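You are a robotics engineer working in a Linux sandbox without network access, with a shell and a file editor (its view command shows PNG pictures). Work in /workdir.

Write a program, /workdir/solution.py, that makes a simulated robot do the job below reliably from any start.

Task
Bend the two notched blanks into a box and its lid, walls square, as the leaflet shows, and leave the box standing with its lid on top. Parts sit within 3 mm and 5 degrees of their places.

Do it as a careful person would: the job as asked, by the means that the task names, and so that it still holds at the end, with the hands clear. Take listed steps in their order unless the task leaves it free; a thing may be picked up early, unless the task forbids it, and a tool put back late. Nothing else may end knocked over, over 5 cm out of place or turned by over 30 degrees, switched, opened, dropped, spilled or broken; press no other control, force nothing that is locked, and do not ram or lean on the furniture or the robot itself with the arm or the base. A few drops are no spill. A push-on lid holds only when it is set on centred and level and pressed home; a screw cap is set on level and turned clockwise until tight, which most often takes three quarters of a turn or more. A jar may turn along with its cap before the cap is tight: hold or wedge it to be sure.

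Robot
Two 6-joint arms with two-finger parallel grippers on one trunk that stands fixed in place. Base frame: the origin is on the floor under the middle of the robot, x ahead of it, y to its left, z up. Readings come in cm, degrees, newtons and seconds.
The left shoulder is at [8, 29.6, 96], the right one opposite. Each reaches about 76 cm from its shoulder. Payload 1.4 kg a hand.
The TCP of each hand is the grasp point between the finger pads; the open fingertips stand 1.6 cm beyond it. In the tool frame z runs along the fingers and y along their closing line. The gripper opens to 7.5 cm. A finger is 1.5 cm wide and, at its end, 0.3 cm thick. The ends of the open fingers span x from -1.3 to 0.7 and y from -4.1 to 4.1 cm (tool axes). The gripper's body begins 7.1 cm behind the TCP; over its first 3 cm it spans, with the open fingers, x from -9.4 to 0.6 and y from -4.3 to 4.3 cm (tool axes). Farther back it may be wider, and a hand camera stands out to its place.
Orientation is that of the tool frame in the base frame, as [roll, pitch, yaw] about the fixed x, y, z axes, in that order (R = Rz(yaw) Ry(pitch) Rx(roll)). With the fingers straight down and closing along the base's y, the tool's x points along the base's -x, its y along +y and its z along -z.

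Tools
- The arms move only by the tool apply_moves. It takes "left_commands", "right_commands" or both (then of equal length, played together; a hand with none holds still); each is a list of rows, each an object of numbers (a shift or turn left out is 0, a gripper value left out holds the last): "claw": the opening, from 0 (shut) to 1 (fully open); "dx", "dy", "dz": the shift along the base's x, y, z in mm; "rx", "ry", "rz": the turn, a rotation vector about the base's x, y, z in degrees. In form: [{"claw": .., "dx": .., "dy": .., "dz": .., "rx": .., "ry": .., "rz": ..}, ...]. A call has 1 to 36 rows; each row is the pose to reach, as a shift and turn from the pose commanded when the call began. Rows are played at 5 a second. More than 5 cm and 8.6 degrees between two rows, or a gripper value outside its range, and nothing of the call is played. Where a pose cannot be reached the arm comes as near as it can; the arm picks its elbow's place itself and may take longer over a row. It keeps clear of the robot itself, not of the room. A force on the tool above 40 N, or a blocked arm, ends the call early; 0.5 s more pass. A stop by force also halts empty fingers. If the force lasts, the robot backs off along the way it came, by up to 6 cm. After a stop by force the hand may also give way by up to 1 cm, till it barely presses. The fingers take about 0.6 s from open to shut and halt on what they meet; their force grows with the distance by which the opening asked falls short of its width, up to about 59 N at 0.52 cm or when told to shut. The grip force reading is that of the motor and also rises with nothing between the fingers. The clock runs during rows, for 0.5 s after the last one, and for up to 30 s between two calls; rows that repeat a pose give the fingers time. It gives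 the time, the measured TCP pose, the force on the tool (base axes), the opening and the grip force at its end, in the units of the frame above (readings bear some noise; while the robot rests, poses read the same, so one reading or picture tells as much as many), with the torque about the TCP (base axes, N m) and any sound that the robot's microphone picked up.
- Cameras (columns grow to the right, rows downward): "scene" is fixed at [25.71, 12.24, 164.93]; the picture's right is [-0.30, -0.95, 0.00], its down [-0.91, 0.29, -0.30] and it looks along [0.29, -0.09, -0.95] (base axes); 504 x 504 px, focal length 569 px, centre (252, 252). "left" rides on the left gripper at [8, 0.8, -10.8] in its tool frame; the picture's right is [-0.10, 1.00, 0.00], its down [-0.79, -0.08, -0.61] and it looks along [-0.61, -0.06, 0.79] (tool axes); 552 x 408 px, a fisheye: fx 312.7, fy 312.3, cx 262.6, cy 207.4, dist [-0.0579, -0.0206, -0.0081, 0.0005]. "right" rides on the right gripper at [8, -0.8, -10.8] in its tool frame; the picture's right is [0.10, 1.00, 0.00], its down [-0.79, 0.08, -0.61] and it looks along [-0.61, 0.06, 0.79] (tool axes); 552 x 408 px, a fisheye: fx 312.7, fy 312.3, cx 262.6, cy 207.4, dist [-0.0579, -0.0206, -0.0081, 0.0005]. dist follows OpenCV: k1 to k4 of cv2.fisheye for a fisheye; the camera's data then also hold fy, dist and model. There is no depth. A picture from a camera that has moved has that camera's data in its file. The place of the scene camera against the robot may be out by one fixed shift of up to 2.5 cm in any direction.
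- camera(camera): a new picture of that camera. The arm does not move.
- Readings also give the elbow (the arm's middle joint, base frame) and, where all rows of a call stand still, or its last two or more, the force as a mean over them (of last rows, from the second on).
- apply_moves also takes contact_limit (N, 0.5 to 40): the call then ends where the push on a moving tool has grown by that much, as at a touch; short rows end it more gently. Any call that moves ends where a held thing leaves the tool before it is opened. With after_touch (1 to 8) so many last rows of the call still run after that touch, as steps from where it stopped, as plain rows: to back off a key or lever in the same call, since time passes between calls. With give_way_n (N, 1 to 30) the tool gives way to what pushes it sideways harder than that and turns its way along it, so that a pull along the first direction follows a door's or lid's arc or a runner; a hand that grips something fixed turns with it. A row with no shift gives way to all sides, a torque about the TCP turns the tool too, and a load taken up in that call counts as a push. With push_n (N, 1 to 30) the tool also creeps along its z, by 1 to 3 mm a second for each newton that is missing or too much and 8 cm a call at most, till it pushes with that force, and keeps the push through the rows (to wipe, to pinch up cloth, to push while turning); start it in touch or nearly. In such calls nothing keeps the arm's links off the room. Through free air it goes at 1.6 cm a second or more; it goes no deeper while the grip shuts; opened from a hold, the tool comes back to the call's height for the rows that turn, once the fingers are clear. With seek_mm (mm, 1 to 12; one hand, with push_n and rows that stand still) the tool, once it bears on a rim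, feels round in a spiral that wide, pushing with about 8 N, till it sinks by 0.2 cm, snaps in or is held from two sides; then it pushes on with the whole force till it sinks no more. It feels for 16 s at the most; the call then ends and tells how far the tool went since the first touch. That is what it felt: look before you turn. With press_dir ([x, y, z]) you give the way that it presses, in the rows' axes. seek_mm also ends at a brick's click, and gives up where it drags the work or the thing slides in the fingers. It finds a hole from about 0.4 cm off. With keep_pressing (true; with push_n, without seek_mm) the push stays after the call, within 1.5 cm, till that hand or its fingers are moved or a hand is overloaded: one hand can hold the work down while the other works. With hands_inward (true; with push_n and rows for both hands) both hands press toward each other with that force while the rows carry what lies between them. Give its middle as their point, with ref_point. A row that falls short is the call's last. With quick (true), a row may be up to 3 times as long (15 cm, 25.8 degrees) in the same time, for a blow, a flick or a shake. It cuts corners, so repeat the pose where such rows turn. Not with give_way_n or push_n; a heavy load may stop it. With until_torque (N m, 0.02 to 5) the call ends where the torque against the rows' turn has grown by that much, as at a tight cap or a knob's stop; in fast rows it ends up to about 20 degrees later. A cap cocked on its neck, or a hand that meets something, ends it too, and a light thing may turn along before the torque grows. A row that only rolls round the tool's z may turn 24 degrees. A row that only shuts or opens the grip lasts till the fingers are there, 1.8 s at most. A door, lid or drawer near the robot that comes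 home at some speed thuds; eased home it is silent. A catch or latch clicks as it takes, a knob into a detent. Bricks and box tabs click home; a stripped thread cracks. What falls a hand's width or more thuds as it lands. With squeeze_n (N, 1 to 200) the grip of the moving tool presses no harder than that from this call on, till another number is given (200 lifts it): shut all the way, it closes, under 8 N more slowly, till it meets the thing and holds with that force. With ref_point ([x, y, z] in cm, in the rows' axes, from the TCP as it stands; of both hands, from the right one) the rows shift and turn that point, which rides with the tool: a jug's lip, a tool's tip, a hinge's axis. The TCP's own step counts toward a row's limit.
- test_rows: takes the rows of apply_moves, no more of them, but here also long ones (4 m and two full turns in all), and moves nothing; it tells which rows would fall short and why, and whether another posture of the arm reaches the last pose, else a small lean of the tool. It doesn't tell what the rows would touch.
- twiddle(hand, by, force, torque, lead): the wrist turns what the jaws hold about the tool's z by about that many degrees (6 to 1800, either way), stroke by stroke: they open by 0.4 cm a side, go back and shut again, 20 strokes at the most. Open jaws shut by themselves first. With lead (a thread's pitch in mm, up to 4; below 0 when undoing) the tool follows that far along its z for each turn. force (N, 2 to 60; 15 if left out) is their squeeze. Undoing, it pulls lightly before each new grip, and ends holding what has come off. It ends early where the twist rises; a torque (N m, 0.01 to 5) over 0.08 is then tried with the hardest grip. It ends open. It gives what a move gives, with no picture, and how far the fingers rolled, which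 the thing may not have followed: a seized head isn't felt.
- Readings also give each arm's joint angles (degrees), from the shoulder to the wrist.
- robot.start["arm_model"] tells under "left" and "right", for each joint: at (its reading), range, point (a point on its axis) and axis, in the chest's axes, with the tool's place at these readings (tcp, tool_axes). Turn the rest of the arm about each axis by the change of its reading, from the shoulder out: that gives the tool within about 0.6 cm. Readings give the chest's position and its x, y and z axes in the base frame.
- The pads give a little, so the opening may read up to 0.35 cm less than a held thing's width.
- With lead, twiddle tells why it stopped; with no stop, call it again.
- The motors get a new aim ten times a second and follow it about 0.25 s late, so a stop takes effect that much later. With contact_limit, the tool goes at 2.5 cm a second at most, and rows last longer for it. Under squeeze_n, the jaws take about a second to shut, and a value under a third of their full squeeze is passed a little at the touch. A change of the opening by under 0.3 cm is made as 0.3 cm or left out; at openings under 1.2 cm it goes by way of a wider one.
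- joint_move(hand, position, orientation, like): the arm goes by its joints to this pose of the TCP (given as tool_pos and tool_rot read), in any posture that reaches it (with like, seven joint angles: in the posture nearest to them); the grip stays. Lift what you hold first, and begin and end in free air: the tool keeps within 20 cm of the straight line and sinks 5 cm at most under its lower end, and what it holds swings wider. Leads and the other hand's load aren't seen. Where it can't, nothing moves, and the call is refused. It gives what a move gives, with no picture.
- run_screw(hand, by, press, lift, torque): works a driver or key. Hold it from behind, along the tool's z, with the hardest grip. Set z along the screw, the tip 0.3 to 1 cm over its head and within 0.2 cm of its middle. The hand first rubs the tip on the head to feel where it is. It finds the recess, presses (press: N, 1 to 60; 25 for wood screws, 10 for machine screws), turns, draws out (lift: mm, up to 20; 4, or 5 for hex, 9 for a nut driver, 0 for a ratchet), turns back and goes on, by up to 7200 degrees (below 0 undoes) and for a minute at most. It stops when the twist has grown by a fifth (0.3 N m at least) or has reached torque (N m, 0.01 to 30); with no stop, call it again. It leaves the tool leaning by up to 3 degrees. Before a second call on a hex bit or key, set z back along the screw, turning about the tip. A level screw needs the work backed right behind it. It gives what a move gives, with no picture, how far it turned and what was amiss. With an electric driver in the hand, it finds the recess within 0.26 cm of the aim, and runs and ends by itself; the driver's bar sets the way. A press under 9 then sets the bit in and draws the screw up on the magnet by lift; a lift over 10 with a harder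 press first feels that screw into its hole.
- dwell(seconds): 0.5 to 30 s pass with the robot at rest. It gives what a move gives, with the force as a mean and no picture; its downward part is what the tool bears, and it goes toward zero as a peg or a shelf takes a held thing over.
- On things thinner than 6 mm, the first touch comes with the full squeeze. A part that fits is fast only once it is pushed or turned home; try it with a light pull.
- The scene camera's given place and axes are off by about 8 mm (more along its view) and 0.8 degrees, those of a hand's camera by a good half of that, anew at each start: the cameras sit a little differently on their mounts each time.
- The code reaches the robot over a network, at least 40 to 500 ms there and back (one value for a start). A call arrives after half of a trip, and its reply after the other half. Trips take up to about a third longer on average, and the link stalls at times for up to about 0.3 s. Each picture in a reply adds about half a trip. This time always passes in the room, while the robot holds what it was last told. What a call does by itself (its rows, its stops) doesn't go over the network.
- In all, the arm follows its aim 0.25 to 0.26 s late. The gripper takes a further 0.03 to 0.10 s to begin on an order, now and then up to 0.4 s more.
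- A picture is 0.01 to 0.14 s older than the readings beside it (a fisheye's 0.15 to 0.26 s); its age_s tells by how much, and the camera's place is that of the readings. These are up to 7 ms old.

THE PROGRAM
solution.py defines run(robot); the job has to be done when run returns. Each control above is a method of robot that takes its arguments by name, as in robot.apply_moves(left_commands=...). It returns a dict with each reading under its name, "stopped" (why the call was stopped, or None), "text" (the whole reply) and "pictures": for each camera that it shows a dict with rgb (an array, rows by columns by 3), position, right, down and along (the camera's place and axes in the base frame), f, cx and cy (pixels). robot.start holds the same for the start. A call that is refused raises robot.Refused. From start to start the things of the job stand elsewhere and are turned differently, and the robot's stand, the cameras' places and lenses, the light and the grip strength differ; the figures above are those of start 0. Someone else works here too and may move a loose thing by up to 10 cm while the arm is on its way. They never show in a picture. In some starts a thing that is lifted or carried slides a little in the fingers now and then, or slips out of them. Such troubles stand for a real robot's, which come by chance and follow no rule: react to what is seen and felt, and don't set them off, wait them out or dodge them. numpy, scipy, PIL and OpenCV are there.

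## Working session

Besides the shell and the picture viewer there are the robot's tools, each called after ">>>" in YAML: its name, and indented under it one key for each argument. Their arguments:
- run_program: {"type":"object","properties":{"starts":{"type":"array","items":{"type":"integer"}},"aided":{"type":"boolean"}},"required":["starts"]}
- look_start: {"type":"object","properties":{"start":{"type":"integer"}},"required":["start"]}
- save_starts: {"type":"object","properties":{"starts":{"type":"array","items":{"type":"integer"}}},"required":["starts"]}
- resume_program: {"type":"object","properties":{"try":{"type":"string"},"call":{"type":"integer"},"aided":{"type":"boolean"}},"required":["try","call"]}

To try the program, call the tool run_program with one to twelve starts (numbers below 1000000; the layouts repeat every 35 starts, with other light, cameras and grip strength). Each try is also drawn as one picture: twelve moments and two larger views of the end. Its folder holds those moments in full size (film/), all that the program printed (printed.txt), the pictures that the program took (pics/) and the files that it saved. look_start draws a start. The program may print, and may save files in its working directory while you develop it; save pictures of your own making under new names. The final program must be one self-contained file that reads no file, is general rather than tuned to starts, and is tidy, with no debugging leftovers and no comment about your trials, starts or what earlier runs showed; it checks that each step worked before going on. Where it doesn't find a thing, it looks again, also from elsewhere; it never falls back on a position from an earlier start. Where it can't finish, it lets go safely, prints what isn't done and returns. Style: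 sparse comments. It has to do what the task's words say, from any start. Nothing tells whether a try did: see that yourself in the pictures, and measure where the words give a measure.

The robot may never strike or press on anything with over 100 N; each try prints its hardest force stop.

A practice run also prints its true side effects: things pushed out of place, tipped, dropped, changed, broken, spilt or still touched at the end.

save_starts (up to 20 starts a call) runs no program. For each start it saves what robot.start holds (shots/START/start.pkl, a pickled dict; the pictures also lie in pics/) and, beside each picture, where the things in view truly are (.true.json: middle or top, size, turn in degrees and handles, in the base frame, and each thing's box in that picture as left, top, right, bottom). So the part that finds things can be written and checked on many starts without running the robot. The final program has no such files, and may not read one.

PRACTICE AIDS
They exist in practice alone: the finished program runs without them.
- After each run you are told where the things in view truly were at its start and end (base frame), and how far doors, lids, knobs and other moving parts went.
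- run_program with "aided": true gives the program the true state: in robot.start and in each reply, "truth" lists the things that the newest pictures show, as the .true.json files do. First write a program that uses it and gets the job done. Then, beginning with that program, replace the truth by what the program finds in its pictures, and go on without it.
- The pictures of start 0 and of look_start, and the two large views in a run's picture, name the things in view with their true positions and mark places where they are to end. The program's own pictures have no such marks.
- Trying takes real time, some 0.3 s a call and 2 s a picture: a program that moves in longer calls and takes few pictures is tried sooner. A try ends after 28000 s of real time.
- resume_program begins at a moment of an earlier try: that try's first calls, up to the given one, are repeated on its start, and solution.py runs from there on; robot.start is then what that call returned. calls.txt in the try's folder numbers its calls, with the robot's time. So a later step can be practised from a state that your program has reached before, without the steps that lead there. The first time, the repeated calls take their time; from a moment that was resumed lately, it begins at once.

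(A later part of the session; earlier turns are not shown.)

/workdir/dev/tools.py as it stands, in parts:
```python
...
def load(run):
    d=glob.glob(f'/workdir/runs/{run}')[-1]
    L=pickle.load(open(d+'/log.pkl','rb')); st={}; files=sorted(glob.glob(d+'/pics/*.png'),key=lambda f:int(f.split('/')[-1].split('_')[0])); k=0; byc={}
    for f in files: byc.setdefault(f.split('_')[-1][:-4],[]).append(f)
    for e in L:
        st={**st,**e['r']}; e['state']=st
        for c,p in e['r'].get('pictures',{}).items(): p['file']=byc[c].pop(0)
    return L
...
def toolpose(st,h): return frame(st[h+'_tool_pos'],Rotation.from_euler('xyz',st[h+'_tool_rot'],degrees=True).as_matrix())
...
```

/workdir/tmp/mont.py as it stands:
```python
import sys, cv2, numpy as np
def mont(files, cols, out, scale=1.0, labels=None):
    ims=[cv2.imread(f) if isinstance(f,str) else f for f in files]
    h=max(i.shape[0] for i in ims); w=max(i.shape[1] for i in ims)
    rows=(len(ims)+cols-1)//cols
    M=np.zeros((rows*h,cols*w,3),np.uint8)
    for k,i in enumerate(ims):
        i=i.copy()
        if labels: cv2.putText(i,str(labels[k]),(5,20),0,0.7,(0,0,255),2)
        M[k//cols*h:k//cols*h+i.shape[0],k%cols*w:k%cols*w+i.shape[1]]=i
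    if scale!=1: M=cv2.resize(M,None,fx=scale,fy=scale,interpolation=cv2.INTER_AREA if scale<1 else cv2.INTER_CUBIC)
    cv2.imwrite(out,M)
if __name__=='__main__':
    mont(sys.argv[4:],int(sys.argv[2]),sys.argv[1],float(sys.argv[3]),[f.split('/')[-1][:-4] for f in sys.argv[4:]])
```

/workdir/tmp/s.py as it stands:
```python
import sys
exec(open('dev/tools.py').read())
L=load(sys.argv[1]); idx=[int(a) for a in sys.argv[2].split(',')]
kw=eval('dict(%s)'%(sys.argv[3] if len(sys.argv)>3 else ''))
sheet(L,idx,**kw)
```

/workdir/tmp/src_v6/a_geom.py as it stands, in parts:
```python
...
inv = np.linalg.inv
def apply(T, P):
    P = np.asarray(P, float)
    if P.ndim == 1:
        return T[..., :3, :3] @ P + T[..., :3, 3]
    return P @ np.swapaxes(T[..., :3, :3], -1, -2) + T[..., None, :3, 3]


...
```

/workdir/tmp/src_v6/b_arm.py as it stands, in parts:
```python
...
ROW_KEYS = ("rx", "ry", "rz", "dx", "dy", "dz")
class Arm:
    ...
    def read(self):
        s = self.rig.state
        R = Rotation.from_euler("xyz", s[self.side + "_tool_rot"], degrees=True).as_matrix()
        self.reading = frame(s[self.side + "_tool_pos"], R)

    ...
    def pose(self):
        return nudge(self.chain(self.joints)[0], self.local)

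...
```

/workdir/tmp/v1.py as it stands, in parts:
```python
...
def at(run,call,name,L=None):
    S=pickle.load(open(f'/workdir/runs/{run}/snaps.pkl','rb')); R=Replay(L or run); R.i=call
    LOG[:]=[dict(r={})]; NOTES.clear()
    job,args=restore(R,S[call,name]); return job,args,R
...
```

```bash
cd /workdir && cat src/c_vision.py | sed -n 1,140p | grep -nE "def |TIP|finger_corners" ; sed -n '/def finger_corners/,/^def find_mount/p' src/c_vision.py | head -50; python3 tmp/s.py 050_start12 199,202,203 "k=1,cols=3"
```

```text
8:    def __init__(self, picture):
20:    def pixels(self, Q):
32:    def project(self, P):
35:    def normals(self, Q, along):
40:    def hide(self, pieces, grow):
50:    def shows(self, u, distance=120):
54:def sample(image, u, order=1, outside=None):
59:def peaks(strength, steps):
67:def slopes(f, n, h=1e-3):
74:FRONT, TIP = 0.62, 1.5
77:def finger_outer(z):
78:    return 0.287 + 0.175 * (TIP - z) + 0.238 * np.maximum(0, -1.18 - z)
81:def finger_back(z):
85:def finger_corners(z):
90:def finger_outline(gap):
99:        points.append([(FRONT, s * (gap / 2 + y), TIP) for y in (0.07, 0.09, 0.11)])
104:def cuboid(x, y, z):
108:def gripper_pieces(gap):
118:def find_mount(view, given, gap):
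139:    tips = ((np.abs(r) < 1) & (rise > 6))[P[:, 2] == TIP].reshape(2, 3).sum(1)
def finger_corners(z):
    """Where a finger touches things: x and thickness at its front and at its back."""
    return (0.69, min(finger_outer(z), 2) - 0.14), (min(0.67 * z - 2.2, finger_back(z)), 0.55 - 0.16 * z)


def finger_outline(gap):
    """Points and directions along the fingers' outline, as the hand's own camera sees it."""
    points, along = [], []
    for s in (-1, 1):
        curves = ((lambda z: np.c_[FRONT + 0 * z, s * (gap / 2 + finger_outer(z)), z], np.arange(1.3, -5.1, -0.2), s),
                  (lambda z: np.c_[finger_back(z), s * (gap / 2 + 0.034 - 0.054 * z), z], np.arange(0.9, -3, -0.2), -s))
        for curve, z, way in curves:
            points.append(curve(z))
            along.append(way * unit(curve(z + 0.01) - curve(z)))
        points.append([(FRONT, s * (gap / 2 + y), TIP) for y in (0.07, 0.09, 0.11)])
        along.append([(0, -1, 0)] * 3)
    return np.vstack(points), np.vstack(along)


def cuboid(x, y, z):
    return np.array([(a, b, c) for a in np.linspace(*x, 4) for b in np.linspace(*y, 4) for c in np.linspace(*z, 4)])


def gripper_pieces(gap):
    """Convex pieces of fingers and body in the tool frame."""
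    pieces = []
    for s in (-1, 1):
        for span in ((1.6, -1.18), (-1.18, -5.3), (-5.3, -7.1)):
            pieces.append(np.array([(x, s * (gap / 2 + y), z) for z in np.linspace(*span, 4)
                                    for x, y in ((FRONT, 0), (FRONT, min(finger_outer(z), 2.5)), (finger_back(z) - 0.1, 0))]))
    return pieces + [cuboid((-9.4, 0.9), (-5, 5), (-10, -6.6))]


def find_mount(view, given, gap):Traceback (most recent call last):
  File "/workdir/tmp/s.py", line 5, in <module>
    sheet(L,idx,**kw)
    ~~~~~^^^^^^^^^^^^
  File "<string>", line 40, in sheet
  File "<string>", line 17, in pic
IndexError: list index out of range
```

```bash
cd /workdir && cat > tmp/q1.py <<'EOF'
import sys,re
exec(open('/workdir/tmp/v1.py').read().split("if __name__")[0])
run=sys.argv[1]; L=load(run); c=int(sys.argv[2]); side=sys.argv[4] if len(sys.argv)>4 else 'left'
job,(tray,pushes),R=at(run,c,'stroke',L)
arm=job.left if side=='left' else job.right; p=pushes[arm]
for i in range(c,int(sys.argv[3])):
    if L[i]['name']!='apply_moves': continue
    s=L[i]['state']; T=toolpose(s,side); tip=apply(inv(tray.pose)@T,p.tip)
    k=L[i]['kw'].get(side+'_commands',[{}])[-1]
    print(i,tip.round(2),np.round(tray.pose[:3,:3].T@s[side+'_force'],0),np.round([k.get(a,0) for a in ROW_KEYS],1),np.round(s[side+'_joint angles'],1))
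EOF
python3 tmp/q1.py 050_start12 179 206; ls runs/050_start12/pics | sed -n 100,104p; sed -n 1,45p dev/tools.py | grep -n "def pic" -A8
```

```text
180 [-2.01  4.6   1.26] [-0. -0.  1.] [ -0.7  -0.7   0.1   0.7  -2.  -13.7] [ 38.   34.4   0.  101.9  18.3 104.8  73.3]
181 [-2.08  4.61  1.16] [-0. -0.  2.] [ 0.1 -0.1  0.1  0.1  0.2 -0.9] [ 38.   34.4   0.  102.1  18.  104.8  73.3]
182 [-2.02  4.57  0.99] [-1.  1.  1.] [ 0.2 -0.1  0.2  0.7  0.  -0.1] [ 38.2  34.8   0.  101.7  18.2 105.3  73.6]
183 [-1.83  4.69  1.13] [ 1. -0. -0.] [-0.1 -0.   0.   0.4  0.6  1.4] [ 37.9  34.8   0.  101.6  18.3 105.2  73.5]
184 [-1.83  4.69  1.12] [ 1. -0.  1.] [0 0 0 0 0 0] [ 37.9  34.8   0.  101.6  18.3 105.2  73.5]
185 [-1.83  4.7   1.12] [ 1. -1.  1.] [0 0 0 0 0 0] [ 37.9  34.8   0.  101.6  18.3 105.2  73.5]
186 [-2.02  4.63  0.71] [-0.  0.  2.] [-0.2  0.1 -0.3 -1.1 -0.8 -6.9] [ 38.1  35.    0.  102.2  17.4 105.3  73.6]
187 [-2.6   4.79  0.13] [ 1.  1. 19.] [  7.3   9.3  -1.9 -40.   28.1 -27.1] [ 38.2  35.5   0.  102.3  18.2 104.8  73.3]
190 [-2.92  4.72 -0.46] [-1.  6. 24.] [-3.2  1.6 -0.6 -7.2 -9.4 -6.7] [ 38.   35.7   0.  103.6  16.6 103.8  73.3]
193 [-3.    4.68 -0.94] [ 1.  7. 27.] [ 0.7  1.3 -0.3 -6.5  1.9 -6.9] [ 38.1  36.2   0.  104.2  15.4 103.8  73.3]
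196 [-2.52  4.13 -1.06] [-1. 12. 25.] [ -8.6  -1.1   0.1   8.1 -27.9   5.6] [ 37.6  36.6   0.  104.7  12.7 101.9  73.6]
199 [-2.22  3.81 -0.84] [-2. 17. 21.] [ -8.3  -2.4  -1.   13.  -23.9  13.9] [ 36.9  36.3   0.  105.8  10.1  99.5  73.6]
202 [-0.76  2.57 -0.03] [-1. 18. 17.] [ -4.7  -0.7  -1.    2.3 -13.4   8.2] [ 36.6  36.4   0.  106.5   4.1  97.7  73.9]
205 [-0.04  4.13  3.31] [-0. -0. -1.] [  7.1 -10.4   7.5  47.9  39.4  42.1] [ 34.9  31.5   0.  106.1   8.4  98.4  72.4]
154_right.png
156_left.json
156_left.png
157_right.json
157_right.png
16:def pic(e,c=None):
17-    p=e['r']['pictures']; p=p[c] if c else list(p.values())[0]
18-    if 'rgb' not in p: p['rgb']=cv2.imread(p['file'])[...,::-1].copy()
19-    return p
20-def toolpose(st,h): return frame(st[h+'_tool_pos'],Rotation.from_euler('xyz',st[h+'_tool_rot'],degrees=True).as_matrix())
21-def bgr(p,g=.75): return (255*(p['rgb'][...,::-1]/255.)**g).astype('u1').copy()
22-def draw(im,view,tray,T,angles,others=(),col=(0,0,255),k=1):
23-    for u in visible_edges(view,tray,T,angles,others)[2]: cv2.circle(im,tuple(np.round((u+.5)*k-.5).astype(int)),0 if k<2 else 1,col,-1)
24-BOX=lambda:Tray('box',14,5.4,3.6,4.4); LID=lambda:Tray('lid',14.4,5.8,2.2,3.0)
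```

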